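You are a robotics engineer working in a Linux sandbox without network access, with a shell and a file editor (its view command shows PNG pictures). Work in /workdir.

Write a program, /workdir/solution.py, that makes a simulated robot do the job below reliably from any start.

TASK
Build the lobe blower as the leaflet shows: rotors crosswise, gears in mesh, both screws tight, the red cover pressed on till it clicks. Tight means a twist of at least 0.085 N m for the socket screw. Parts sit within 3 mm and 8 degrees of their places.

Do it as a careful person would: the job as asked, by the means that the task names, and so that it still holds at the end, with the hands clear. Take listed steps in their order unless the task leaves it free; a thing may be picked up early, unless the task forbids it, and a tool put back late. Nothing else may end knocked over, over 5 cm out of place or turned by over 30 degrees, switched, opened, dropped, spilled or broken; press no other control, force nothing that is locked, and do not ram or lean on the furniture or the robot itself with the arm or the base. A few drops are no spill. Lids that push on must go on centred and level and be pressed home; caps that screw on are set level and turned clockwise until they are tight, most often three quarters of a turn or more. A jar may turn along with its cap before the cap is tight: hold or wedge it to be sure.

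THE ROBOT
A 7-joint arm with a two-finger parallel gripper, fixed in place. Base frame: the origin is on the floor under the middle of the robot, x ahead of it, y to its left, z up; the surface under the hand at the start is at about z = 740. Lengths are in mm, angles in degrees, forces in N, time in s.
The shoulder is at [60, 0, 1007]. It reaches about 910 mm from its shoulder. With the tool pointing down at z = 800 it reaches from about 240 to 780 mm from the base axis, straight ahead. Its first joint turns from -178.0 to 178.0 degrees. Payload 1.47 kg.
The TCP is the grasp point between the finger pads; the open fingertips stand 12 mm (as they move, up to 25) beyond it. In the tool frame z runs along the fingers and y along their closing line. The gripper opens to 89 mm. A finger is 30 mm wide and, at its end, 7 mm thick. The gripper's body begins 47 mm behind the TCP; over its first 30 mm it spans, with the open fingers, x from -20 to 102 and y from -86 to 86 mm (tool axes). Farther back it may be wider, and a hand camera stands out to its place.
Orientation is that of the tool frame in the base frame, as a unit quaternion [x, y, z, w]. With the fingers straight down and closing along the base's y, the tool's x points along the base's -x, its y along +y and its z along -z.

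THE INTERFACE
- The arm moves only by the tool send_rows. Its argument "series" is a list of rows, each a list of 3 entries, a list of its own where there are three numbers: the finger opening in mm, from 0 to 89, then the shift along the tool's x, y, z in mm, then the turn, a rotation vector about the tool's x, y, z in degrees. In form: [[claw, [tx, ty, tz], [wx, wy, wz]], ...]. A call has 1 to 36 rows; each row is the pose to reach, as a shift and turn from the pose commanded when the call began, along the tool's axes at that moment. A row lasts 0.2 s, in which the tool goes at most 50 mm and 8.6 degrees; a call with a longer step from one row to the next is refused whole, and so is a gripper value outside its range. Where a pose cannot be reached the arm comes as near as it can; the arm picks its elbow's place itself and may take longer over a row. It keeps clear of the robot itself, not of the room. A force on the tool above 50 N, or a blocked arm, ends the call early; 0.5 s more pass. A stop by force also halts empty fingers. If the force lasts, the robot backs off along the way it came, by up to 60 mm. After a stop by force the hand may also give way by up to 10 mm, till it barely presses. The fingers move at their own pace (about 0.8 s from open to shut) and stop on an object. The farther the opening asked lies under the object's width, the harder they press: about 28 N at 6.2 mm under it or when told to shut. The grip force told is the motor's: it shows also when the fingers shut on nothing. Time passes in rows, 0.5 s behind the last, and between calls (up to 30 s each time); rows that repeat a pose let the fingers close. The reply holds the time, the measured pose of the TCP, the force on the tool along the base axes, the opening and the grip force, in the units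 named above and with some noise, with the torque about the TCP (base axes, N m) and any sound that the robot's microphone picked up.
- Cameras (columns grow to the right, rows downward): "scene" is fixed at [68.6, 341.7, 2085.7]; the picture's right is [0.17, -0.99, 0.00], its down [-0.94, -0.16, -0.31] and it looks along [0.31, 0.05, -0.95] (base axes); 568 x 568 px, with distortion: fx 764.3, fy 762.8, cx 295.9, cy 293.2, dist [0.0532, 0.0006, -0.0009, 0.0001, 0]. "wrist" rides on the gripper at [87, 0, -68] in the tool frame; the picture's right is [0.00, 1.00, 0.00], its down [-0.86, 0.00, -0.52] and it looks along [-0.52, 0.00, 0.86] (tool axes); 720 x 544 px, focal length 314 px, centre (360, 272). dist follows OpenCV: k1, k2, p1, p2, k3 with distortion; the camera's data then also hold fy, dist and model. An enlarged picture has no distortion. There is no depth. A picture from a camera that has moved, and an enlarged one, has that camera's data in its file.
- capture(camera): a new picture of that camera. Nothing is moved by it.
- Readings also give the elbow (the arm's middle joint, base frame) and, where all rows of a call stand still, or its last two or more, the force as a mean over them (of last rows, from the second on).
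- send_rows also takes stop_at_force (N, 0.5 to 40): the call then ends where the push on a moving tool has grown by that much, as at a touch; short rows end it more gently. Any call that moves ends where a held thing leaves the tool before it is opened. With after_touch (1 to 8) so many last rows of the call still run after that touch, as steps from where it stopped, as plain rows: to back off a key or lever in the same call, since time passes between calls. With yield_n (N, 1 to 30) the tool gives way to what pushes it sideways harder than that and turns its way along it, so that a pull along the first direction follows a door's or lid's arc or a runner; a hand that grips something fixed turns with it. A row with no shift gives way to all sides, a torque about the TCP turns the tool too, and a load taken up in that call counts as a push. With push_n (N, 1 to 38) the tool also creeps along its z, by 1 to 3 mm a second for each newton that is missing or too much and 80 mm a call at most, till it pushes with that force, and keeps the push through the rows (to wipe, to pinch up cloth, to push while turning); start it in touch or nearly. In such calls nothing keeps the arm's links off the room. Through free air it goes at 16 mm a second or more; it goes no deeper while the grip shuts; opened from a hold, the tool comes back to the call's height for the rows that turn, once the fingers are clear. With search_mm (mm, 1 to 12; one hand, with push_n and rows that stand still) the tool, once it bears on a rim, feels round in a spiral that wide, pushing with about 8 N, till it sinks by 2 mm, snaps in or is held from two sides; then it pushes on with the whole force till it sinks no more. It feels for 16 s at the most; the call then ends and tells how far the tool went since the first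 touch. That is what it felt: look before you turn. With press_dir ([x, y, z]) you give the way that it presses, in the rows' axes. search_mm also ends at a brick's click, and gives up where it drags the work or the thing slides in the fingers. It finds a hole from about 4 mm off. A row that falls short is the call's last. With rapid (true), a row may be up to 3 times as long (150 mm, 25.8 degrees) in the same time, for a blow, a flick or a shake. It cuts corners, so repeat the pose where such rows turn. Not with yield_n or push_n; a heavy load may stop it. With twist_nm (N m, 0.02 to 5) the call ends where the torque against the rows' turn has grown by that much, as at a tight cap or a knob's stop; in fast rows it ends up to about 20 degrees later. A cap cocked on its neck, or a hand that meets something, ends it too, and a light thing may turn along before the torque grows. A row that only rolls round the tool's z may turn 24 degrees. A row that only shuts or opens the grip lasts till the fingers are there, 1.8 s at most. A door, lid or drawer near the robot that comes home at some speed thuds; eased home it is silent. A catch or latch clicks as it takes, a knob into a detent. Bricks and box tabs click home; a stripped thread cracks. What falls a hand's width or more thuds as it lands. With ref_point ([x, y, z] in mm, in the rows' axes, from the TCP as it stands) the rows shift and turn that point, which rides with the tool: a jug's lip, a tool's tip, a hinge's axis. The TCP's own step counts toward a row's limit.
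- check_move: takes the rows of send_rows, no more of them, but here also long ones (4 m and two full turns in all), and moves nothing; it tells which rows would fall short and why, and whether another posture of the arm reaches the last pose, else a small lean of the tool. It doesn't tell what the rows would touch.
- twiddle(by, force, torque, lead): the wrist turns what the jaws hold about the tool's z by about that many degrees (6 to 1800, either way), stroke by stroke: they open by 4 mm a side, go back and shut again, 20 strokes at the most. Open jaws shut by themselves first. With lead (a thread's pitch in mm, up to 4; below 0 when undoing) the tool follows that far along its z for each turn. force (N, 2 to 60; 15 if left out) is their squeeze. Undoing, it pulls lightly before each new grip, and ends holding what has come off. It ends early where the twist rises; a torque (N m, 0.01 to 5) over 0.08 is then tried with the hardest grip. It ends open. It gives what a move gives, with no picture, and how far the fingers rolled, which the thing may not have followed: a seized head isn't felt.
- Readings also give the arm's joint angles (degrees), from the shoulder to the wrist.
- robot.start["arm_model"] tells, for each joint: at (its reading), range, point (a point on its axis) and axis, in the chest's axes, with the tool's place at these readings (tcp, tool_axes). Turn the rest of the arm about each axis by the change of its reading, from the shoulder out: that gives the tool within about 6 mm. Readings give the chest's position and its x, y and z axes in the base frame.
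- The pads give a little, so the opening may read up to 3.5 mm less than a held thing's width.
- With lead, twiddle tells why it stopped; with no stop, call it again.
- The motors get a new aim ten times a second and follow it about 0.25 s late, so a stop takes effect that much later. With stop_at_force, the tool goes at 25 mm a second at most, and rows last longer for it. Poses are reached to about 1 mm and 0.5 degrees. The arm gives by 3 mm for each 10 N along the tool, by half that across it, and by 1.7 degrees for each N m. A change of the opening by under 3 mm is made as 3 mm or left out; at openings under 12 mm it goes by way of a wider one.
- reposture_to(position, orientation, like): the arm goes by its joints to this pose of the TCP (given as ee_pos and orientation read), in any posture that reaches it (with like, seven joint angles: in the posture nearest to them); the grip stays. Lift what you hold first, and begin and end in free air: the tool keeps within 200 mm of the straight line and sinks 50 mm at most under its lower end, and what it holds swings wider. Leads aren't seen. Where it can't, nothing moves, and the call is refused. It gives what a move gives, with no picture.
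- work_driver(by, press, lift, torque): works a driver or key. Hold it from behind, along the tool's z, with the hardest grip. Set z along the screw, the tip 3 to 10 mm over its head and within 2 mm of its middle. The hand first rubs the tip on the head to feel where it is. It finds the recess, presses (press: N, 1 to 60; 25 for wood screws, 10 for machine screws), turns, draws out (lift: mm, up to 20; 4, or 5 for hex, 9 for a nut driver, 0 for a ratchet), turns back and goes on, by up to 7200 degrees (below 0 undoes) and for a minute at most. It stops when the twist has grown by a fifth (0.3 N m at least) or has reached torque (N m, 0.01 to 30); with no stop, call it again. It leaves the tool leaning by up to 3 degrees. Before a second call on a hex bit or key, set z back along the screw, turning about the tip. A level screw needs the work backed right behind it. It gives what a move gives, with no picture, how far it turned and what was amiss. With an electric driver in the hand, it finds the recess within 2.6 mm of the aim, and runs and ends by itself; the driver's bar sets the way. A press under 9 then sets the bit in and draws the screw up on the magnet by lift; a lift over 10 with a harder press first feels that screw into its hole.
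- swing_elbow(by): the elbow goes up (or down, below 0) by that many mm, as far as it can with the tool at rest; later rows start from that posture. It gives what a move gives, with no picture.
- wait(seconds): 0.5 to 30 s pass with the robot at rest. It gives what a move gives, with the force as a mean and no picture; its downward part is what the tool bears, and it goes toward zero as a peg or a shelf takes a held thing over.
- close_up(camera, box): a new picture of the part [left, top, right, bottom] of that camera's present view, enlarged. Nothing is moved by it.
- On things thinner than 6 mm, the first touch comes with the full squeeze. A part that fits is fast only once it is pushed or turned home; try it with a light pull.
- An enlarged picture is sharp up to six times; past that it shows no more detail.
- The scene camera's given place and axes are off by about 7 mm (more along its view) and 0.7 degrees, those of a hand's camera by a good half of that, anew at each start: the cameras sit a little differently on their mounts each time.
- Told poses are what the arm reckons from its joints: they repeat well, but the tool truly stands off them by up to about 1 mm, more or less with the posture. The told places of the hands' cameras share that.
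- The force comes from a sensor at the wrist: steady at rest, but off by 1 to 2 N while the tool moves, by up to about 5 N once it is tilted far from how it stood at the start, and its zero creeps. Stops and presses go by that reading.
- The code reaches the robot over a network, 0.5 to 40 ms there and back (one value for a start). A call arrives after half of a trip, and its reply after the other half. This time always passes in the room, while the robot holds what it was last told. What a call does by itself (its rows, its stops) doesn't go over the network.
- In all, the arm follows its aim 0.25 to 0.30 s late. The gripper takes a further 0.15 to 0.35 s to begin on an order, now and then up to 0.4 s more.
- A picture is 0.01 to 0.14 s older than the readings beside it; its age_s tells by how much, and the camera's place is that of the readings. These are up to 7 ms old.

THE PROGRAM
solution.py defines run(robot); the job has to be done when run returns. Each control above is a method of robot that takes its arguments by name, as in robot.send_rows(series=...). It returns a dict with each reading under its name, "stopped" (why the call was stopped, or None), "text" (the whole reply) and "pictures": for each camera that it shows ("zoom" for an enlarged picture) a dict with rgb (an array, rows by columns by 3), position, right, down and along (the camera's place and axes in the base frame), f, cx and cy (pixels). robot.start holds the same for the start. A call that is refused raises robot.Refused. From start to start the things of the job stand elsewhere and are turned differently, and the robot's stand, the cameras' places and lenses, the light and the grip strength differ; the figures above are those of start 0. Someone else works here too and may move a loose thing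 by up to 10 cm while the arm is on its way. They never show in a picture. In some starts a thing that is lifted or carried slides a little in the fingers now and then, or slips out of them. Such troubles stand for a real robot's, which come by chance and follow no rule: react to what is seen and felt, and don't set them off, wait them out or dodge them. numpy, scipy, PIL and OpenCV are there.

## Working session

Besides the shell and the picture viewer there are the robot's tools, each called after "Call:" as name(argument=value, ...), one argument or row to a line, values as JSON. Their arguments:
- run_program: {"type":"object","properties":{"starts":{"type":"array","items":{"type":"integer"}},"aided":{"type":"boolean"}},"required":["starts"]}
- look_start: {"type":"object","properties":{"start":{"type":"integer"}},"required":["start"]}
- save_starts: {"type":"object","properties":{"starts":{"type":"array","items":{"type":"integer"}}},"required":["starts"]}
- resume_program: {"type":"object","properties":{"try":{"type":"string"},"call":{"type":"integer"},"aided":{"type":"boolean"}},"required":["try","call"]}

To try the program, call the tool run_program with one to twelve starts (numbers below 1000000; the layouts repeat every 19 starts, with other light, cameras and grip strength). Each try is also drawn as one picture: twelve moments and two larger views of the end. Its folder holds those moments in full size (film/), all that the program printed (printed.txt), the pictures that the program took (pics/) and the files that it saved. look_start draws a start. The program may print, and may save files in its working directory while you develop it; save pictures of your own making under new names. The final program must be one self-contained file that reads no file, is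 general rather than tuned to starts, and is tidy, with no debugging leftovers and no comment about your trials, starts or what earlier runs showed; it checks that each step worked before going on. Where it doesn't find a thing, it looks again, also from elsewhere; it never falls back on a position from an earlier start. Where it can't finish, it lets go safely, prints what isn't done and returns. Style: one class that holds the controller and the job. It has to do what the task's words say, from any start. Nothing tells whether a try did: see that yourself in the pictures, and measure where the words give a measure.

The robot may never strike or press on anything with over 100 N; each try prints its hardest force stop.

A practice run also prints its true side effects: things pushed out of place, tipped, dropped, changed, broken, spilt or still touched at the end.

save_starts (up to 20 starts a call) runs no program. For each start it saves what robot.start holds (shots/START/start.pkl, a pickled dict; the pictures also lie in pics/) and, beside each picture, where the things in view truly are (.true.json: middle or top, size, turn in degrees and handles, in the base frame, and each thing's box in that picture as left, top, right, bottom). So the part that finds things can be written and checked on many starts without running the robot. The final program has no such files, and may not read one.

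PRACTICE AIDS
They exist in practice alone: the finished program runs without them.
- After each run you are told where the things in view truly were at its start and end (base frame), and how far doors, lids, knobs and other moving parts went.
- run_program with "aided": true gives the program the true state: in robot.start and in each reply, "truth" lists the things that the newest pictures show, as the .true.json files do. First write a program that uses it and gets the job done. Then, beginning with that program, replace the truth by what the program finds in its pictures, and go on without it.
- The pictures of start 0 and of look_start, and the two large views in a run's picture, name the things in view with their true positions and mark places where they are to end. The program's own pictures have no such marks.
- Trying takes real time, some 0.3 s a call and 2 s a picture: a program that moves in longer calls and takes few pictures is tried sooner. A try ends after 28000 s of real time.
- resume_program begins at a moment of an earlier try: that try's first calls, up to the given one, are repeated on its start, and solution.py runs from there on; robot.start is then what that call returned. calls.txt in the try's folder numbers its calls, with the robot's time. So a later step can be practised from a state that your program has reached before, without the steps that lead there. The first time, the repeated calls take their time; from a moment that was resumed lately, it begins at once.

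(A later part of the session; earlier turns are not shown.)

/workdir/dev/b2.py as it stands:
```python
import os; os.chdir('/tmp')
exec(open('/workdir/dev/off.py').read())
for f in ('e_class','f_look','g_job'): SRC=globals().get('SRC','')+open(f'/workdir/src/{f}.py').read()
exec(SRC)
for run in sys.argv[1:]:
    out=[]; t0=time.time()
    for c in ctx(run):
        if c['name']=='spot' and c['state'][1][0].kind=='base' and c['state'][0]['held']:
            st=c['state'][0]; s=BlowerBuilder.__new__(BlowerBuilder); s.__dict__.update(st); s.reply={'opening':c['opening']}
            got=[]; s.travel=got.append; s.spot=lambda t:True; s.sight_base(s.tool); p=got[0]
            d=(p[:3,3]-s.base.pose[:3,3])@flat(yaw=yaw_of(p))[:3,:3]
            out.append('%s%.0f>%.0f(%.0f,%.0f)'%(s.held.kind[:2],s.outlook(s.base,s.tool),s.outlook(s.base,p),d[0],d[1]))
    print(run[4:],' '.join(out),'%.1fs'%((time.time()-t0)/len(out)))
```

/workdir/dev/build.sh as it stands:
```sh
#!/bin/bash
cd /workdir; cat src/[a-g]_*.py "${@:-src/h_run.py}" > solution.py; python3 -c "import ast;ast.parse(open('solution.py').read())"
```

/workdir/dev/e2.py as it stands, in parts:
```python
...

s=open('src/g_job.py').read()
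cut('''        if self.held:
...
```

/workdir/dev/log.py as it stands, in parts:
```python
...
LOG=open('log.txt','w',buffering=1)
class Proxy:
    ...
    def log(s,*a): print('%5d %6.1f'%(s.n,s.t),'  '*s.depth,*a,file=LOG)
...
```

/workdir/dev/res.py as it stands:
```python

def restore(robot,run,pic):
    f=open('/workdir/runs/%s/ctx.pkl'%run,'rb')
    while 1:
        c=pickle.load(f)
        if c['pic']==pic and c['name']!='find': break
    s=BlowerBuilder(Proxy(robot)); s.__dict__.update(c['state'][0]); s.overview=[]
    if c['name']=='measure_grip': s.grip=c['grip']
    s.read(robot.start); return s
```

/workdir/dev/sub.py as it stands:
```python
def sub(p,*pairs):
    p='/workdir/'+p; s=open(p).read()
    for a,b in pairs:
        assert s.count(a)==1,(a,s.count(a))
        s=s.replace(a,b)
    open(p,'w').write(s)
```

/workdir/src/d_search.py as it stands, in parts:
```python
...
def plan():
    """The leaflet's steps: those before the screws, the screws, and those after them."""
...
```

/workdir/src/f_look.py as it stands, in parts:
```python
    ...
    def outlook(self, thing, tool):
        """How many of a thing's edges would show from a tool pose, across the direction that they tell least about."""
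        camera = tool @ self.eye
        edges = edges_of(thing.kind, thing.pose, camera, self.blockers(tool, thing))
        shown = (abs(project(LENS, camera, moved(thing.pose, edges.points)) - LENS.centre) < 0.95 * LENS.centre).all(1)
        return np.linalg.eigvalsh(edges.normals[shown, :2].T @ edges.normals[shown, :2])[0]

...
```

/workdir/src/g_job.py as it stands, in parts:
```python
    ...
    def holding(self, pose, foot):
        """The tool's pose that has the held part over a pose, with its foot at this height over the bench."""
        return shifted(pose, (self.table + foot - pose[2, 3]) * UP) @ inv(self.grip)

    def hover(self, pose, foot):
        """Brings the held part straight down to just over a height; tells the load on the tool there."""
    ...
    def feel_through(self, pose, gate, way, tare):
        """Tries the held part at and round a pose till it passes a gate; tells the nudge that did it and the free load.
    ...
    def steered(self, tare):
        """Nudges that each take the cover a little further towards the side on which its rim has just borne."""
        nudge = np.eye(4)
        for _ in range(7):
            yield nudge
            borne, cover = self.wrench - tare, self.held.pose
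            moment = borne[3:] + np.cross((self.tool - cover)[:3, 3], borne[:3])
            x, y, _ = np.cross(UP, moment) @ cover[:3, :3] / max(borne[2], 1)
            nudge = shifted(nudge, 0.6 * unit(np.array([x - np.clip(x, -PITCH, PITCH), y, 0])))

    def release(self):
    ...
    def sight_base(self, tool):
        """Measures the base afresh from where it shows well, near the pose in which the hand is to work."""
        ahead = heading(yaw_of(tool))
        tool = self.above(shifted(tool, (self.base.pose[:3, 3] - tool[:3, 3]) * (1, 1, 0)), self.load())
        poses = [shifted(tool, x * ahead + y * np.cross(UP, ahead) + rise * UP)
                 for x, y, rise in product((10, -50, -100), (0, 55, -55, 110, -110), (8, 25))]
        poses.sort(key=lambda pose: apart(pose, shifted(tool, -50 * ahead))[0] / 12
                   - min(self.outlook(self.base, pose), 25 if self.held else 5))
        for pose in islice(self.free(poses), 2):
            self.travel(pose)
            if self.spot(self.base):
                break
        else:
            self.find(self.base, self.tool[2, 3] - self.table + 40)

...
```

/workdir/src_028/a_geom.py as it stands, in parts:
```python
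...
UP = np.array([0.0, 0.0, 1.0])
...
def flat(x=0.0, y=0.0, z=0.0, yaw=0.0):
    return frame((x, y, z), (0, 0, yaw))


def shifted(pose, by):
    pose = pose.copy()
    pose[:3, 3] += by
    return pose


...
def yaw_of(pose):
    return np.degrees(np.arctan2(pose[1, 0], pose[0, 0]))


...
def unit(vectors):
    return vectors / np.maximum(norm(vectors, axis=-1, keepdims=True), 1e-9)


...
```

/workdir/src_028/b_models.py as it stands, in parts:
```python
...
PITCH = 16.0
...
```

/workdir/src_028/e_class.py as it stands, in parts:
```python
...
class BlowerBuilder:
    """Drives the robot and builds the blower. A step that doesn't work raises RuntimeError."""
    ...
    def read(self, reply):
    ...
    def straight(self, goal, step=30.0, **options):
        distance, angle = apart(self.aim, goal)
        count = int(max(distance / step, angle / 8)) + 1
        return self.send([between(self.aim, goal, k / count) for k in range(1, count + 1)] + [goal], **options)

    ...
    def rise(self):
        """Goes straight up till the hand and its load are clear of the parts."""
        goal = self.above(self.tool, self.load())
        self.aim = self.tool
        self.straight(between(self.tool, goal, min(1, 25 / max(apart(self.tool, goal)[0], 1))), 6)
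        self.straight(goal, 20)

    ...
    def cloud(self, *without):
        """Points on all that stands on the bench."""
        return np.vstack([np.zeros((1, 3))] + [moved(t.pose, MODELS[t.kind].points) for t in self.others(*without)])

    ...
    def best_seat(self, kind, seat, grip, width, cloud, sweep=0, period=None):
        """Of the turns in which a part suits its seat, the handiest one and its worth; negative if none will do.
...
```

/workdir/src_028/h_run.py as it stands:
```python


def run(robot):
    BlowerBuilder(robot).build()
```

```bash
cd /workdir; cat > /tmp/e3.py <<'EOF'
exec(open('/workdir/dev/sub.py').read())
sub('src/g_job.py',
('''product((10, -50, -100), (0, 55, -55, 110, -110), (8, 25))]''','''product((70, 10, -50, -100), (0, 55, -55, 110, -110), (8, 25))]'''),
('''                   - min(self.outlook(self.base, pose), 25 if self.held else 5))''','''                   - (8 if self.held else 3) * np.log1p(self.outlook(self.base, pose)))'''))
EOF
python3 /tmp/e3.py; python3 dev/b2.py 029_start41 028_start32
cat > dev/x20.py <<'EOF'

def run(robot):
    global print
    import builtins; _p=builtins.print
    near44=robot.start['ee_pos'][1]>315
    s=restore(robot,*(('029_start44',101) if near44 else ('029_start40',104))); R=s.robot; s.aim=s.tool
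    def print(*a,**k):
        if k: return _p(*a,**k)
        R.log('PRINT',*a)
    _st=BlowerBuilder.steered
    def st(self,tare):
        for n in _st(self,tare):
            b=self.wrench-tare; m=b[3:]+np.cross((self.tool-self.held.pose)[:3,3],b[:3])
            R.log('  contact',(np.cross(UP,m)@self.held.pose[:3,:3]/max(b[2],1))[:2].round(),'nudge',n[:2,3]); yield n
    BlowerBuilder.steered=st
    step=plan()[2][-1]; out=[]
    try:
        pose0=s.best_seat('cover',s.base.pose@step.drop,s.grip,s.width,s.cloud())[1]
        for off in ((0,0,0),(1.2,0,0),(0,1.2,0),(-1.2,0,0),(0,-1.2,0),(1,1,1.5),(-1.5,1,-1.5)):
            pose=pose0@flat(off[0],off[1],0,off[2]); R.log('OFF',off)
            try:
                tare=s.hover(pose,104); s.feel_through(pose,104,step.way,tare); s.straight(s.holding(pose,84),3,stop_at_force=5)
                n=s.feel_through(pose,81,step.way,tare)[0]; out.append((off,(n[:2,3]+off[:2]).round(1).tolist()))
            except RuntimeError as e: out.append((off,str(e)))
            s.rise()
    except Exception: traceback.print_exc(file=LOG); _p(traceback.format_exc()[-300:])
    _p(out)
EOF
dev/build.sh dev/log.py dev/res.py dev/x20.py
```

```text
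start41 be146>147(-50,0) be146>147(-50,0) do150>151(-50,-0) do135>137(-50,-0) ca126>50(-50,-0) ro52>52(-50,0) ro41>53(-50,-0) he28>38(10,55) sc36>48(-50,-0) sc20>41(-50,0) ke0>53(70,-55) ke4>53(70,-55) ke6>52(70,-0) be21>44(10,0) be14>48(10,0) ge25>27(-50,-0) ge7>51(10,0) co45>45(10,0) 0.8s
start32 be136>138(-50,-0) be136>138(-50,0) do148>150(-50,-0) do134>135(-50,0) ca102>97(10,-110) ro11>52(10,-0) ro23>48(10,-0) he10>39(10,55) sc28>51(-50,-0) sc38>38(-50,-0) ke8>5(-50,-55) ke1>22(70,-110) be15>47(10,-0) be7>51(10,-0) ge7>41(10,0) ge7>53(10,0) co28>29(10,0) 0.9s
```

Call:
resume_program(
  try="029_start44",
  call=1228,
  aided=true,
)

```text
start 44: the program ran to its end; ended at 2081 s after 407 calls; force stops 0; side effects: lb cover is still touched; picture: runs/030_start44/film.png
truly, at the start (base frame, mm): blower base plate middle [323.0, 340.0, 752.0], turned -137.0 degrees; rotor casing middle [122.0, 336.0, 758.0], turned 135.0 degrees; head plate middle [551.0, 380.0, 749.0], turned 28.0 degrees; sealed bearing middle [100.0, 457.0, 747.0], turned 136.0 degrees; sealed bearing middle [124.0, 562.0, 747.0], turned -38.0 degrees; dowel pin middle [269.0, 537.0, 781.0], turned -45.0 degrees; lobe rotor middle [185.0, 442.0, 785.0], turned -38.0 degrees; timing gear middle [742.0, 41.0, 748.0], turned -115.0 degrees; sealed bearing middle [100.0, 744.0, 747.0], turned -95.0 degrees; sealed bearing middle [161.0, 524.0, 747.0], turned 82.0 degrees; dowel pin middle [297.0, 509.0, 781.0], turned -45.0 degrees; lobe rotor middle [491.0, 459.0, 785.0], turned 79.0 degrees; timing gear middle [448.0, 37.0, 748.0], turned -9.0 degrees; socket screw middle [598.0, 223.0, 775.0], turned -45.0 degrees; socket screw middle [626.0, 194.0, 775.0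], turned -45.0 degrees; gear cover middle [421.0, 148.0, 759.0], turned 103.0 degrees
truly, at the end (base frame, mm): blower base plate middle [323.0, 340.0, 752.0], turned -137.0 degrees; rotor casing middle [323.0, 341.0, 783.0], turned 43.0 degrees; head plate middle [323.0, 340.0, 811.0], turned 43.0 degrees; sealed bearing middle [335.0, 351.0, 820.0], turned -70.0 degrees; dowel pin middle [372.0, 366.0, 786.0], turned -92.0 degrees; timing gear middle [335.0, 351.0, 836.0], turned 41.0 degrees; socket screw middle [352.0, 388.0, 787.0], turned -12.0 degrees; gear cover middle [323.0, 340.0, 871.0], turned 42.0 degrees; leaflet middle [633.0, 560.0, 873.0], turned -46.0 degrees; hex key middle [673.0, 149.0, 802.0], turned 42.0 degrees
[((0, 0, 0), [0.0, 0.0]), ((1.2, 0, 0), [0.2, 0.7]), ((0, 1.2, 0), [0.2, 0.6]), ((-1.2, 0, 0), [-0.2, -0.0]), ((0, -1.2, 0), [0.0, 0.0]), ((1, 1, 1.5), "the cover doesn't go in"), ((-1.5, 1, -1.5), [-0.4, 1.0])]
```

```bash
cd /workdir; cut -c1-150 runs/030_start44/log.txt | grep -v "z 9[0-9]\.\|z 100" | head -90
```

```text
    0 1633.5  OFF (0, 0, 0)
    3 1635.5  measure_grip T pic 1 [0.93, 0.99, 0.93] [ 0.  0. -0.] [ 0. -0. -0.] op 46.5 TRUE d=[ 0.2 -0.6 -0.7] dyaw=-0.1 tilt=0/0.2 z=[113. 152.] 
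   12 1646.6    contact [-56.  52.] nudge [0. 0.]
   18 1653.4  press z 76.2 short -0.3 F [ 0.4 -0.2 -0.2]/6 op 46.5 
   20 1656.2  OFF (1.2, 0, 0)
   23 1658.1  measure_grip T pic 2 [0.93, 1.0, 0.93] [ 0.  0. -0.] [ 0. -0. -0.] op 46.5 TRUE d=[ 0.1 -0.6  0.1] dyaw=-0.1 tilt=0/0.2 z=[113. 152.] 
   37 1674.1    contact [-7. -1.] nudge [0. 0.]
   43 1680.9  press z 79.4 short 2.9 F [ 1.1 -0.4  6.2]/6 op 46.5 
   43 1680.9    contact [-34.  12.] nudge [-0.51  0.32]
   48 1686.3  press z 79.2 short 2.7 F [-1.2 -0.3  5.1]/6 op 46.5 
   48 1686.3    contact [-37.  17.] nudge [-0.97  0.7 ]
   54 1692.9  press z 75.6 short -0.9 F [1.2 0.5 0.5]/6 op 46.5 
   56 1695.7  OFF (0, 1.2, 0)
   59 1697.6  measure_grip T pic 3 [0.93, 0.97, 0.93] [ 0.  0. -0.] [ 0. -0. -0.] op 46.5 TRUE d=[ 0.1 -0.3 -0.3] dyaw=-0.1 tilt=0/0.3 z=[113. 151.] 
   73 1713.5    contact [-16. -11.] nudge [0. 0.]
   79 1720.3  press z 79.6 short 3.1 F [-0.2 -0.1  7.1]/6 op 46.5 
   79 1720.3    contact [31. -4.] nudge [ 0.58 -0.17]
   86 1728.1  press z 79.6 short 3.1 F [-2.8 -0.8  9.6]/6 op 46.5 
   86 1728.1    contact [ 26. -19.] nudge [ 0.86 -0.7 ]
   91 1733.5  press z 79.3 short 2.8 F [-2.1 -1.1  8.2]/6 op 46.5 
   91 1733.5    contact [-29. -15.] nudge [ 0.47 -1.15]
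   97 1740.2  press z 79.7 short 3.2 F [ 0.5 -1.   7.6]/6 op 46.5 
   97 1740.2    contact [-28.  22.] nudge [ 0.19 -0.62]
  103 1746.8  press z 75.2 short -1.3 F [ 0.3 -1.6 -0.6]/6 op 46.5 
  105 1749.5  OFF (-1.2, 0, 0)
  108 1751.5  measure_grip T pic 4 [0.93, 1.0, 0.94] [-0.   0.  -0.1] [ 0. -0.  0.] op 46.5 TRUE d=[-0.6 -0.5 -0.3] dyaw=0.6 tilt=0/0.5 z=[114. 152.] 
  123 1768.5    contact [ 11. -44.] nudge [0. 0.]
  129 1775.4  press z 79.4 short 2.9 F [0.2 0.1 5.5]/6 op 46.5 
  129 1775.4    contact [37. -9.] nudge [ 0.55 -0.24]
  135 1782.0  press z 79.5 short 3.0 F [ 0.8 -0.5  7.7]/6 op 46.5 
  135 1782.0    contact [-24.  17.] nudge [0.31 0.31]
  141 1788.6  press z 79.6 short 3.1 F [-2.4 -0.9  8.5]/6 op 46.5 
  141 1788.6    contact [ 23. -22.] nudge [ 0.49 -0.26]
  147 1795.2  press z 79.5 short 3.0 F [-1.5 -2.7  9.3]/6 op 46.5 
  147 1795.2    contact [30.  6.] nudge [ 1.04 -0.02]
  153 1801.8  press z 76.6 short 0.1 F [-0.2  0.  -0.1]/6 op 46.5 
  155 1804.5  OFF (0, -1.2, 0)
  159 1807.3  measure_grip T pic 5 [0.93, 1.0, 0.94] [-0. -0. -0.] [-0.  -0.   0.1] op 46.5 TRUE d=[-0.6  0.  -0.2] dyaw=-0.2 tilt=0/0.1 z=[113. 151.]
  173 1823.3    contact [  9. -47.] nudge [0. 0.]
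  179 1830.1  press z 79.7 short 3.2 F [ 0.1 -1.3  8. ]/6 op 46.5 
  179 1830.1    contact [8. 7.] nudge [0.  0.6]
  186 1837.8  press z 79.5 short 3.0 F [-0.3 -1.3  8. ]/6 op 46.5 
  186 1837.8    contact [ 0. 14.] nudge [0.  1.2]
  191 1843.3  press z 76.8 short 0.3 F [-0.3  0.1  0. ]/6 op 46.5 
  193 1846.0  OFF (1, 1, 1.5)
  197 1848.8  measure_grip T pic 6 [0.93, 1.0, 0.93] [-0. -0. -0.] [ 0. -0.  0.] op 46.5 TRUE d=[-0.3 -0.8 -0.1] dyaw=0.3 tilt=0/0.4 z=[113. 152.] 
  211 1864.7    contact [-24. -10.] nudge [0. 0.]
  217 1871.5  press z 79.6 short 3.1 F [-2.  -1.3  7.5]/6 op 46.5 
  217 1871.5    contact [ 20. -19.] nudge [ 0.12 -0.59]
  223 1878.2  press z 79.5 short 3.0 F [ 0.7 -1.   7.7]/6 op 46.5 
  223 1878.2    contact [-17.  24.] nudge [0.09 0.01]
  229 1884.8  press z 79.8 short 3.3 F [-1.9 -1.1  7.9]/6 op 46.5 
  229 1884.8    contact [ 18. -13.] nudge [ 0.17 -0.58]
  235 1891.4  press z 79.3 short 2.8 F [ 0.1 -1.8  8.3]/6 op 46.5 
  235 1891.4    contact [-17.  19.] nudge [0.15 0.02]
  241 1898.0  press z 79.5 short 3.0 F [ 1.5 -1.6  7.4]/6 op 46.5 
  241 1898.0    contact [-21.  29.] nudge [0.06 0.61]
  247 1904.6  press z 79.6 short 3.1 F [-2.2 -1.2  8.1]/6 op 46.5 
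  247 1904.6    contact [ 27. -11.] nudge [0.48 0.19]
  253 1911.2  press z 79.6 short 3.1 F [-2.  -1.1  8.2]/6 op 46.5 
  259 1917.8  press z 79.6 short 3.1 F [-2.4 -0.6  6.3]/6 op 46.5 
  265 1924.4  press z 79.5 short 3.0 F [-2.5 -1.   8.1]/6 op 46.5 
  271 1931.0  press z 79.3 short 2.8 F [ 0.1 -3.4  8.5]/6 op 46.5 
  278 1938.8  press z 79.4 short 2.9 F [-1.3 -1.1  7.6]/6 op 46.5 
  283 1944.2  press z 79.2 short 2.7 F [ 0.4 -3.1  4.3]/6 op 46.5 
  290 1952.0  press z 79.7 short 3.2 F [-2.7 -2.   8.8]/6 op 46.5 
  296 1958.6  press z 79.5 short 3.0 F [ 0.5 -0.9  7. ]/6 op 46.5 
  302 1965.2  press z 79.3 short 2.8 F [-0.2 -0.3  6.2]/6 op 46.5 
  308 1971.8  press z 79.3 short 2.8 F [-2.6 -1.6  8.5]/6 op 46.5 
  314 1978.5  press z 79.4 short 2.9 F [-0.7  1.3  6.8]/6 op 46.5 
  321 1986.2  press z 79.3 short 2.8 F [-3.  -0.3  9. ]/6 op 46.5 
  327 1992.8  press z 79.4 short 2.9 F [ 0.1 -0.7  8. ]/6 op 46.5 
  329 1995.6  OFF (-1.5, 1, -1.5)
  334 1999.3  measure_grip T pic 7 [0.91, 1.0, 0.94] [-0.   0.  -0.1] [ 0. -0. -0.] op 46.5 TRUE d=[-0.3 -0.3 -0.4] dyaw=0.3 tilt=0/0.1 z=[113. 151.] 
  347 2014.3    contact [20.  7.] nudge [0. 0.]
  354 2022.3  press z 79.4 short 2.9 F [ 0.5 -2.   7. ]/6 op 46.5 
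  354 2022.3    contact [21. 14.] nudge [0.18 0.57]
  360 2028.9  press z 79.4 short 2.9 F [-1.5 -2.5 11.7]/6 op 46.5 
  360 2028.9    contact [-19. -10.] nudge [ 0.02 -0.01]
  368 2037.8  press z 79.3 short 2.8 F [ 0.1 -2.2  9.6]/6 op 46.5 
  368 2037.8    contact [-16. -14.] nudge [ 0.02 -0.61]
  374 2044.5  press z 79.4 short 2.9 F [ 0.5 -2.3  7.2]/6 op 46.5 
  374 2044.5    contact [-9. 23.] nudge [ 0.02 -0.01]
  380 2051.1  press z 79.5 short 3.0 F [-1.3 -0.7  7.2]/6 op 46.5 
  380 2051.1    contact [14. 11.] nudge [0.02 0.59]
  386 2057.7  press z 79.4 short 2.9 F [-2.  -1.7 10.6]/6 op 46.5 
  386 2057.7    contact [-20. -13.] nudge [-0.15  0.02]
  392 2064.3  press z 79.2 short 2.7 F [-1.1  0.   6.4]/6 op 46.5 
  399 2072.1  press z 79.3 short 2.8 F [-0.6 -0.3  7. ]/6 op 46.5 
  405 2078.7  press z 76.8 short 0.3 F [ 0.6 -0.8  0.2]/6 op 46.5 
```

```bash
cd /workdir; cat > dev/st.py <<'EOF'
import numpy as np
rng=np.random.default_rng(0)
a=np.radians(np.arange(0,360,6)); N=np.c_[np.cos(a),np.sin(a)]; C=np.c_[16*np.sign(N[:,0]+1e-9),0*a]
xs=np.linspace(-16,16,9); N=np.vstack([N,[[0,1]]*9,[[0,-1]]*9]); C=np.vstack([C,np.c_[xs,0*xs],np.c_[xs,0*xs]]); P=C+20*N
def trial(g,h,dec,c,n=14):
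    e=np.r_[rng.normal(0,.6,2),rng.normal(0,.7)]; tilt=rng.normal(0,1,2)
    for k in range(n):
        q=e+np.r_[rng.normal(0,.12,2),rng.normal(0,.25)]
        d=(N*q[:2]).sum(1)+np.radians(q[2])*C[:,0]*N[:,1]
        bad=d<-c
        if not bad.any(): return k+1
        w=np.exp((P[bad]@tilt)/12); r=(P[bad]*w[:,None]).sum(0)/w.sum()+rng.normal(0,4,2)
        cx=np.clip(r[0],-16,16); m=r-(cx,0); m/=np.linalg.norm(m); s=dec**k
        e=e+s*np.r_[g*m,h*cx/16*m[1]]
    return n+1
for c in (.25,.4):
  for g,h,dec in ((.6,0,1),(.6,.5,1),(.4,.5,1),(.4,.3,1),(.3,.4,1),(.5,.5,.9),(.5,.7,.9),(.6,.6,.88),(.45,.4,.93)):
    r=np.array([trial(g,h,dec,c) for _ in range(1500)]); print(c,g,h,dec,'mean %.1f  >8: %.2f  >14: %.3f'%(r.mean(),(r>8).mean(),(r>14).mean()))
EOF
python3 dev/st.py
```

```text
0.25 0.6 0 1 mean 10.6  >8: 0.64  >14: 0.511
0.25 0.6 0.5 1 mean 9.3  >8: 0.53  >14: 0.331
0.25 0.4 0.5 1 mean 7.0  >8: 0.31  >14: 0.097
0.25 0.4 0.3 1 mean 6.8  >8: 0.30  >14: 0.067
0.25 0.3 0.4 1 mean 6.5  >8: 0.27  >14: 0.054
0.25 0.5 0.5 0.9 mean 6.3  >8: 0.23  >14: 0.039
0.25 0.5 0.7 0.9 mean 6.6  >8: 0.27  >14: 0.043
0.25 0.6 0.6 0.88 mean 6.6  >8: 0.26  >14: 0.046
0.25 0.45 0.4 0.93 mean 6.5  >8: 0.25  >14: 0.043
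0.4 0.6 0 1 mean 5.2  >8: 0.19  >14: 0.111
0.4 0.6 0.5 1 mean 3.6  >8: 0.03  >14: 0.001
0.4 0.4 0.5 1 mean 3.5  >8: 0.03  >14: 0.001
0.4 0.4 0.3 1 mean 3.6  >8: 0.02  >14: 0.001
0.4 0.3 0.4 1 mean 3.9  >8: 0.04  >14: 0.004
0.4 0.5 0.5 0.9 mean 3.5  >8: 0.03  >14: 0.001
0.4 0.5 0.7 0.9 mean 3.4  >8: 0.02  >14: 0.001
0.4 0.6 0.6 0.88 mean 3.4  >8: 0.02  >14: 0.003
0.4 0.45 0.4 0.93 mean 3.5  >8: 0.03  >14: 0.003
```

```bash
cd /workdir; cat > /tmp/e4.py <<'EOF'
exec(open('/workdir/dev/sub.py').read())
sub('src/g_job.py',
('''        """Nudges that each take the cover a little further towards the side on which its rim has just borne."""
        nudge = np.eye(4)
        for _ in range(7):''','''        """Ever smaller nudges that shift and turn the cover outwards where its rim has just borne on the boss."""
        nudge = np.eye(4)
        for size in 0.5 * 0.92 ** np.arange(14):'''),
('''            nudge = shifted(nudge, 0.6 * unit(np.array([x - np.clip(x, -PITCH, PITCH), y, 0])))
''','''            end = np.clip(x / PITCH, -1, 1)
            outwards = unit(np.array([x - end * PITCH, y, 0]))
            nudge = nudge @ flat(*size * outwards, size * end * outwards[1])
'''))
sub('dev/x20.py',("'nudge',n[:2,3])","'nudge',n[:2,3],round(yaw_of(n),1))"),
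("((0,0,0),(1.2,0,0),(0,1.2,0),(-1.2,0,0),(0,-1.2,0),(1,1,1.5),(-1.5,1,-1.5))","((0,1.2,0),(-1.2,0,.7),(1,1,1.5),(-1.5,1,-1.5),(.5,-.5,-1))"),
("out.append((off,(n[:2,3]+off[:2]).round(1).tolist()))","out.append((off,(n[:2,3]+off[:2]).round(1).tolist(),round(yaw_of(n)+off[2],1)))"))
EOF
python3 /tmp/e4.py; dev/build.sh dev/log.py dev/res.py dev/x20.py
```

```text
(no output)
```

Call:
resume_program(
  try="029_start44",
  call=1228,
  aided=true,
)

```text
start 44: the program ran to its end; ended at 1892 s after 234 calls; force stops 0; side effects: lb cover is still touched; picture: runs/031_start44/film.png
truly, at the start (base frame, mm): blower base plate middle [323.0, 340.0, 752.0], turned -137.0 degrees; rotor casing middle [122.0, 336.0, 758.0], turned 135.0 degrees; head plate middle [551.0, 380.0, 749.0], turned 28.0 degrees; sealed bearing middle [100.0, 457.0, 747.0], turned 136.0 degrees; sealed bearing middle [124.0, 562.0, 747.0], turned -38.0 degrees; dowel pin middle [269.0, 537.0, 781.0], turned -45.0 degrees; lobe rotor middle [185.0, 442.0, 785.0], turned -38.0 degrees; timing gear middle [742.0, 41.0, 748.0], turned -115.0 degrees; sealed bearing middle [100.0, 744.0, 747.0], turned -95.0 degrees; sealed bearing middle [161.0, 524.0, 747.0], turned 82.0 degrees; dowel pin middle [297.0, 509.0, 781.0], turned -45.0 degrees; lobe rotor middle [491.0, 459.0, 785.0], turned 79.0 degrees; timing gear middle [448.0, 37.0, 748.0], turned -9.0 degrees; socket screw middle [598.0, 223.0, 775.0], turned -45.0 degrees; socket screw middle [626.0, 194.0, 775.0], turned -45.0 degrees; gear cover middle [421.0, 148.0, 759.0], turned 103.0 degrees
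truly, at the end (base frame, mm): blower base plate middle [323.0, 340.0, 752.0], turned -137.0 degrees; rotor casing middle [323.0, 340.0, 783.0], turned 43.0 degrees; head plate middle [323.0, 340.0, 811.0], turned 43.0 degrees; dowel pin middle [372.0, 366.0, 786.0], turned -92.0 degrees; timing gear middle [335.0, 351.0, 836.0], turned 40.0 degrees; socket screw middle [352.0, 388.0, 787.0], turned -13.0 degrees; gear cover middle [322.0, 340.0, 872.0], turned 42.0 degrees; leaflet middle [633.0, 560.0, 873.0], turned -46.0 degrees; hex key middle [673.0, 149.0, 802.0], turned 42.0 degrees
[((0, 1.2, 0), [-0.4, 0.9], np.float64(0.3)), ((-1.2, 0, 0.7), [-0.9, 0.7], np.float64(1.3)), ((1, 1, 1.5), [-0.6, 0.2], np.float64(0.9)), ((-1.5, 1, -1.5), [-0.7, 0.5], np.float64(-0.4)), ((0.5, -0.5, -1), [0.1, 0.2], np.float64(-1.2))]
```

```bash
cd /workdir; cut -c1-150 runs/031_start44/log.txt | grep "OFF\|contact" | cut -c14- | head -70
```

```text
 OFF (0, 1.2, 0)
   contact [-88. -23.] nudge [0. 0.] 0.0
   contact [-40. -14.] nudge [-0.43 -0.26] 0.3
 OFF (-1.2, 0, 0.7)
   contact [-15.  40.] nudge [0. 0.] 0.0
   contact [-29.  25.] nudge [-0.23  0.44] -0.4
   contact [28. 20.] nudge [0.   0.84] -0.0
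   contact [28. 12.] nudge [0.3  1.14] 0.3
   contact [-14. -17.] nudge [0.31 0.75] 0.6
 OFF (1, 1, 1.5)
   contact [-24. -10.] nudge [0. 0.] 0.0
   contact [-47.   8.] nudge [-0.48  0.13] -0.1
   contact [-32.   2.] nudge [-0.94  0.18] -0.2
   contact [ 10. -28.] nudge [-0.94 -0.24] -0.5
   contact [  2. -28.] nudge [-0.94 -0.63] -0.5
   contact [-31.   1.] nudge [-1.3  -0.61] -0.5
   contact [-34.   4.] nudge [-1.62 -0.54] -0.6
   contact [  2. -24.] nudge [-1.63 -0.84] -0.6
 OFF (-1.5, 1, -1.5)
   contact [15. 38.] nudge [0. 0.] 0.0
   contact [27.  1.] nudge [0.5  0.04] 0.0
   contact [-15. -22.] nudge [ 0.5  -0.42] 0.5
   contact [35. 16.] nudge [ 0.82 -0.15] 0.7
   contact [-17. -17.] nudge [ 0.79 -0.54] 1.1
 OFF (0.5, -0.5, -1)
   contact [-9. 41.] nudge [0. 0.] 0.0
   contact [-38.  15.] nudge [-0.41  0.28] -0.3
   contact [ 2. 20.] nudge [-0.41  0.74] -0.2
```

```bash
cd /workdir; dev/build.sh dev/log.py; timeout 200 python3 dev/dry.py 3 8 | cut -c1-200
```

```text
L 3 The blower is built.
    bea bea dow dow cas rot rot-7 hea scr scr7 key28 park bea bea gea gea cov sim 933 cpu 26 bad 0
L 8 The blower is built.
    bea bea dow dow cas rot rot hea scr scr7 key21 park bea bea-21! park bea gea gea-7 cov7 sim 988 cpu 29 bad 0
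```

Call:
run_program(
  starts=[45,46,47,48,49],
  aided=true,
)

```text
start 45: the program ran to its end; ended at 1669 s after 1278 calls; force stops 0; side effects: none; picture: runs/032_start45/film.png
truly, at the start (base frame, mm): blower base plate middle [504.0, 306.0, 752.0], turned 70.0 degrees; rotor casing middle [270.0, 318.0, 758.0], turned -125.0 degrees; head plate middle [354.0, 176.0, 749.0], turned 8.0 degrees; sealed bearing middle [315.0, 571.0, 747.0], turned 56.0 degrees; sealed bearing middle [91.0, 447.0, 747.0], turned 88.0 degrees; dowel pin middle [304.0, 502.0, 781.0], turned -45.0 degrees; lobe rotor middle [430.0, 432.0, 785.0], turned -20.0 degrees; timing gear middle [484.0, 91.0, 748.0], turned 113.0 degrees; sealed bearing middle [239.0, 204.0, 747.0], turned -92.0 degrees; sealed bearing middle [68.0, 617.0, 747.0], turned -125.0 degrees; dowel pin middle [332.0, 474.0, 781.0], turned -45.0 degrees; lobe rotor middle [367.0, 642.0, 785.0], turned 165.0 degrees; timing gear middle [660.0, -154.0, 748.0], turned -48.0 degrees; socket screw middle [633.0, 187.0, 775.0], turned -45.0 degrees; socket screw middle [661.0, 159.0, 775.0], turned -45.0 degrees; gear cover middle [528.0, 10.0, 759.0], turned -131.0 degrees
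truly, at the end (base frame, mm): blower base plate middle [504.0, 305.0, 752.0], turned 70.0 degrees; rotor casing middle [504.0, 305.0, 783.0], turned -110.0 degrees; head plate middle [504.0, 305.0, 811.0], turned 70.0 degrees; dowel pin middle [536.0, 350.0, 786.0], turned -65.0 degrees; dowel pin middle [472.0, 261.0, 786.0], turned -110.0 degrees; socket screw middle [499.0, 250.0, 787.0], turned -63.0 degrees; socket screw middle [508.0, 360.0, 787.0], turned -151.0 degrees; gear cover middle [504.0, 305.0, 831.0], turned -110.0 degrees; leaflet middle [634.0, 525.0, 873.0], turned -40.0 degrees; hex key middle [708.0, 112.0, 802.0], turned 45.0 degrees
The blower is built.

start 46: the program ran to its end; ended at 3001 s after 2232 calls; force stops 0; side effects: lb key is still touched; picture: runs/032_start46/film.png
truly, at the start (base frame, mm): blower base plate middle [437.0, 336.0, 752.0], turned 42.0 degrees; rotor casing middle [264.0, 412.0, 758.0], turned -48.0 degrees; head plate middle [591.0, 196.0, 749.0], turned 53.0 degrees; sealed bearing middle [338.0, 434.0, 747.0], turned -5.0 degrees; sealed bearing middle [143.0, 518.0, 747.0], turned -123.0 degrees; dowel pin middle [375.0, 573.0, 781.0], turned -45.0 degrees; lobe rotor middle [228.0, 612.0, 785.0], turned 62.0 degrees; timing gear middle [721.0, 318.0, 748.0], turned -17.0 degrees; sealed bearing middle [283.0, 765.0, 747.0], turned -131.0 degrees; sealed bearing middle [163.0, 458.0, 747.0], turned -19.0 degrees; dowel pin middle [403.0, 544.0, 781.0], turned -45.0 degrees; lobe rotor middle [498.0, 466.0, 785.0], turned -130.0 degrees; timing gear middle [522.0, 87.0, 748.0], turned 158.0 degrees; socket screw middle [704.0, 258.0, 775.0], turned -45.0 degrees; socket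 screw middle [732.0, 230.0, 775.0], turned -45.0 degrees; gear cover middle [717.0, 99.0, 759.0], turned 51.0 degrees
truly, at the end (base frame, mm): blower base plate middle [437.0, 340.0, 752.0], turned 40.0 degrees; rotor casing middle [437.0, 340.0, 783.0], turned -140.0 degrees; head plate middle [437.0, 339.0, 811.0], turned 39.0 degrees; sealed bearing middle [143.0, 518.0, 747.0], turned -123.0 degrees; dowel pin middle [487.0, 362.0, 790.0], turned -40.0 degrees; lobe rotor middle [449.0, 350.0, 798.0], turned -48.0 degrees; timing gear middle [721.0, 318.0, 748.0], turned -17.0 degrees; sealed bearing middle [283.0, 765.0, 747.0], turned -131.0 degrees; dowel pin middle [386.0, 317.0, 786.0], turned -100.0 degrees; lobe rotor middle [425.0, 329.0, 798.0], turned 35.0 degrees; timing gear middle [522.0, 87.0, 748.0], turned 158.0 degrees; socket screw middle [406.0, 294.0, 787.0], turned -6.0 degrees; socket screw middle [468.0, 385.0, 790.0], turned 103.0 degrees; gear cover middle [717.0, 99.0, 759.0], turned 51.0 degrees; hex key middle [468.0, 385.0, 911.0], turned -95.0 degrees; leaflet middle [700.0, 569.0, 873.0], turned -42.0 degrees
CRASH

start 47: the program ran to its end; ended at 2031 s after 1512 calls; force stops 0; side effects: none; picture: runs/032_start47/film.png
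truly, at the start (base frame, mm): blower base plate middle [429.0, 187.0, 752.0], turned 41.0 degrees; rotor casing middle [242.0, 290.0, 758.0], turned -63.0 degrees; head plate middle [525.0, 29.0, 749.0], turned -35.0 degrees; sealed bearing middle [220.0, 491.0, 747.0], turned -145.0 degrees; sealed bearing middle [316.0, 623.0, 747.0], turned 162.0 degrees; dowel pin middle [339.0, 467.0, 781.0], turned -45.0 degrees; lobe rotor middle [448.0, 369.0, 785.0], turned 116.0 degrees; timing gear middle [576.0, -98.0, 748.0], turned 167.0 degrees; sealed bearing middle [200.0, 404.0, 747.0], turned -13.0 degrees; sealed bearing middle [402.0, 348.0, 747.0], turned 147.0 degrees; dowel pin middle [368.0, 438.0, 781.0], turned -45.0 degrees; lobe rotor middle [132.0, 468.0, 785.0], turned -150.0 degrees; timing gear middle [636.0, 257.0, 748.0], turned -23.0 degrees; socket screw middle [668.0, 152.0, 775.0], turned -45.0 degrees; socket screw middle [697.0, 124.0, 775.0], turned -45.0 degrees; gear cover middle [626.0, 69.0, 759.0], turned -42.0 degrees
truly, at the end (base frame, mm): blower base plate middle [429.0, 187.0, 752.0], turned 41.0 degrees; rotor casing middle [428.0, 187.0, 783.0], turned -138.0 degrees; head plate middle [428.0, 186.0, 811.0], turned 41.0 degrees; dowel pin middle [478.0, 210.0, 786.0], turned -79.0 degrees; socket screw middle [459.0, 233.0, 787.0], turned -113.0 degrees; gear cover middle [428.0, 186.0, 831.0], turned 41.0 degrees; hex key middle [744.0, 79.0, 802.0], turned 45.0 degrees; leaflet middle [690.0, 440.0, 873.0], turned -42.0 degrees
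The blower is built.

start 48: the program ran to its end; ended at 1785 s after 1348 calls; force stops 0; side effects: none; picture: runs/032_start48/film.png
truly, at the start (base frame, mm): blower base plate middle [396.0, 397.0, 752.0], turned 138.0 degrees; rotor casing middle [167.0, 374.0, 758.0], turned -170.0 degrees; head plate middle [436.0, 100.0, 749.0], turned -140.0 degrees; sealed bearing middle [56.0, 429.0, 747.0], turned 105.0 degrees; sealed bearing middle [148.0, 529.0, 747.0], turned 157.0 degrees; dowel pin middle [269.0, 537.0, 781.0], turned -45.0 degrees; lobe rotor middle [269.0, 323.0, 785.0], turned 178.0 degrees; timing gear middle [325.0, 292.0, 748.0], turned -118.0 degrees; sealed bearing middle [90.0, 570.0, 747.0], turned 41.0 degrees; sealed bearing middle [47.0, 501.0, 747.0], turned 116.0 degrees; dowel pin middle [297.0, 509.0, 781.0], turned -45.0 degrees; lobe rotor middle [336.0, 594.0, 785.0], turned 121.0 degrees; timing gear middle [664.0, 20.0, 748.0], turned -72.0 degrees; socket screw middle [598.0, 223.0, 775.0], turned -45.0 degrees; socket screw middle [626.0, 194.0, 775.0], turned -45.0 degrees; gear cover middle [500.0, 268.0, 759.0], turned -39.0 degrees
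truly, at the end (base frame, mm): blower base plate middle [396.0, 397.0, 752.0], turned 138.0 degrees; rotor casing middle [396.0, 397.0, 783.0], turned -42.0 degrees; head plate middle [396.0, 398.0, 811.0], turned -43.0 degrees; dowel pin middle [367.0, 444.0, 786.0], turned -72.0 degrees; dowel pin middle [425.0, 350.0, 786.0], turned -87.0 degrees; socket screw middle [347.0, 422.0, 787.0], turned -96.0 degrees; gear cover middle [396.0, 398.0, 831.0], turned 137.0 degrees; leaflet middle [525.0, 634.0, 873.0], turned -46.0 degrees; hex key middle [671.0, 147.0, 802.0], turned 44.0 degrees
The blower is built.

start 49: the program ran to its end; ended at 1728 s after 1331 calls; force stops 0; side effects: none; picture: runs/032_start49/film.png
truly, at the start (base frame, mm): blower base plate middle [495.0, 351.0, 752.0], turned 129.0 degrees; rotor casing middle [336.0, 442.0, 758.0], turned 74.0 degrees; head plate middle [407.0, 181.0, 749.0], turned -124.0 degrees; sealed bearing middle [307.0, 287.0, 747.0], turned 77.0 degrees; sealed bearing middle [271.0, 253.0, 747.0], turned -63.0 degrees; dowel pin middle [233.0, 573.0, 781.0], turned -45.0 degrees; lobe rotor middle [158.0, 550.0, 785.0], turned 29.0 degrees; timing gear middle [469.0, 9.0, 748.0], turned -167.0 degrees; sealed bearing middle [-34.0, 587.0, 747.0], turned 98.0 degrees; sealed bearing middle [214.0, 303.0, 747.0], turned 6.0 degrees; dowel pin middle [262.0, 544.0, 781.0], turned -45.0 degrees; lobe rotor middle [104.0, 606.0, 785.0], turned 158.0 degrees; timing gear middle [518.0, 138.0, 748.0], turned -90.0 degrees; socket screw middle [562.0, 258.0, 775.0], turned -45.0 degrees; socket screw middle [590.0, 230.0, 775.0], turned -45.0 degrees; gear cover middle [692.0, 109.0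, 759.0], turned -147.0 degrees
truly, at the end (base frame, mm): blower base plate middle [495.0, 351.0, 752.0], turned 129.0 degrees; rotor casing middle [494.0, 351.0, 783.0], turned -51.0 degrees; head plate middle [494.0, 350.0, 811.0], turned -51.0 degrees; dowel pin middle [473.0, 401.0, 786.0], turned -81.0 degrees; dowel pin middle [516.0, 300.0, 786.0], turned -96.0 degrees; socket screw middle [540.0, 319.0, 787.0], turned -99.0 degrees; socket screw middle [450.0, 382.0, 787.0], turned -121.0 degrees; gear cover middle [494.0, 350.0, 831.0], turned 128.0 degrees; hex key middle [637.0, 186.0, 802.0], turned 46.0 degrees; leaflet middle [544.0, 621.0, 873.0], turned -40.0 degrees
The blower is built.
```

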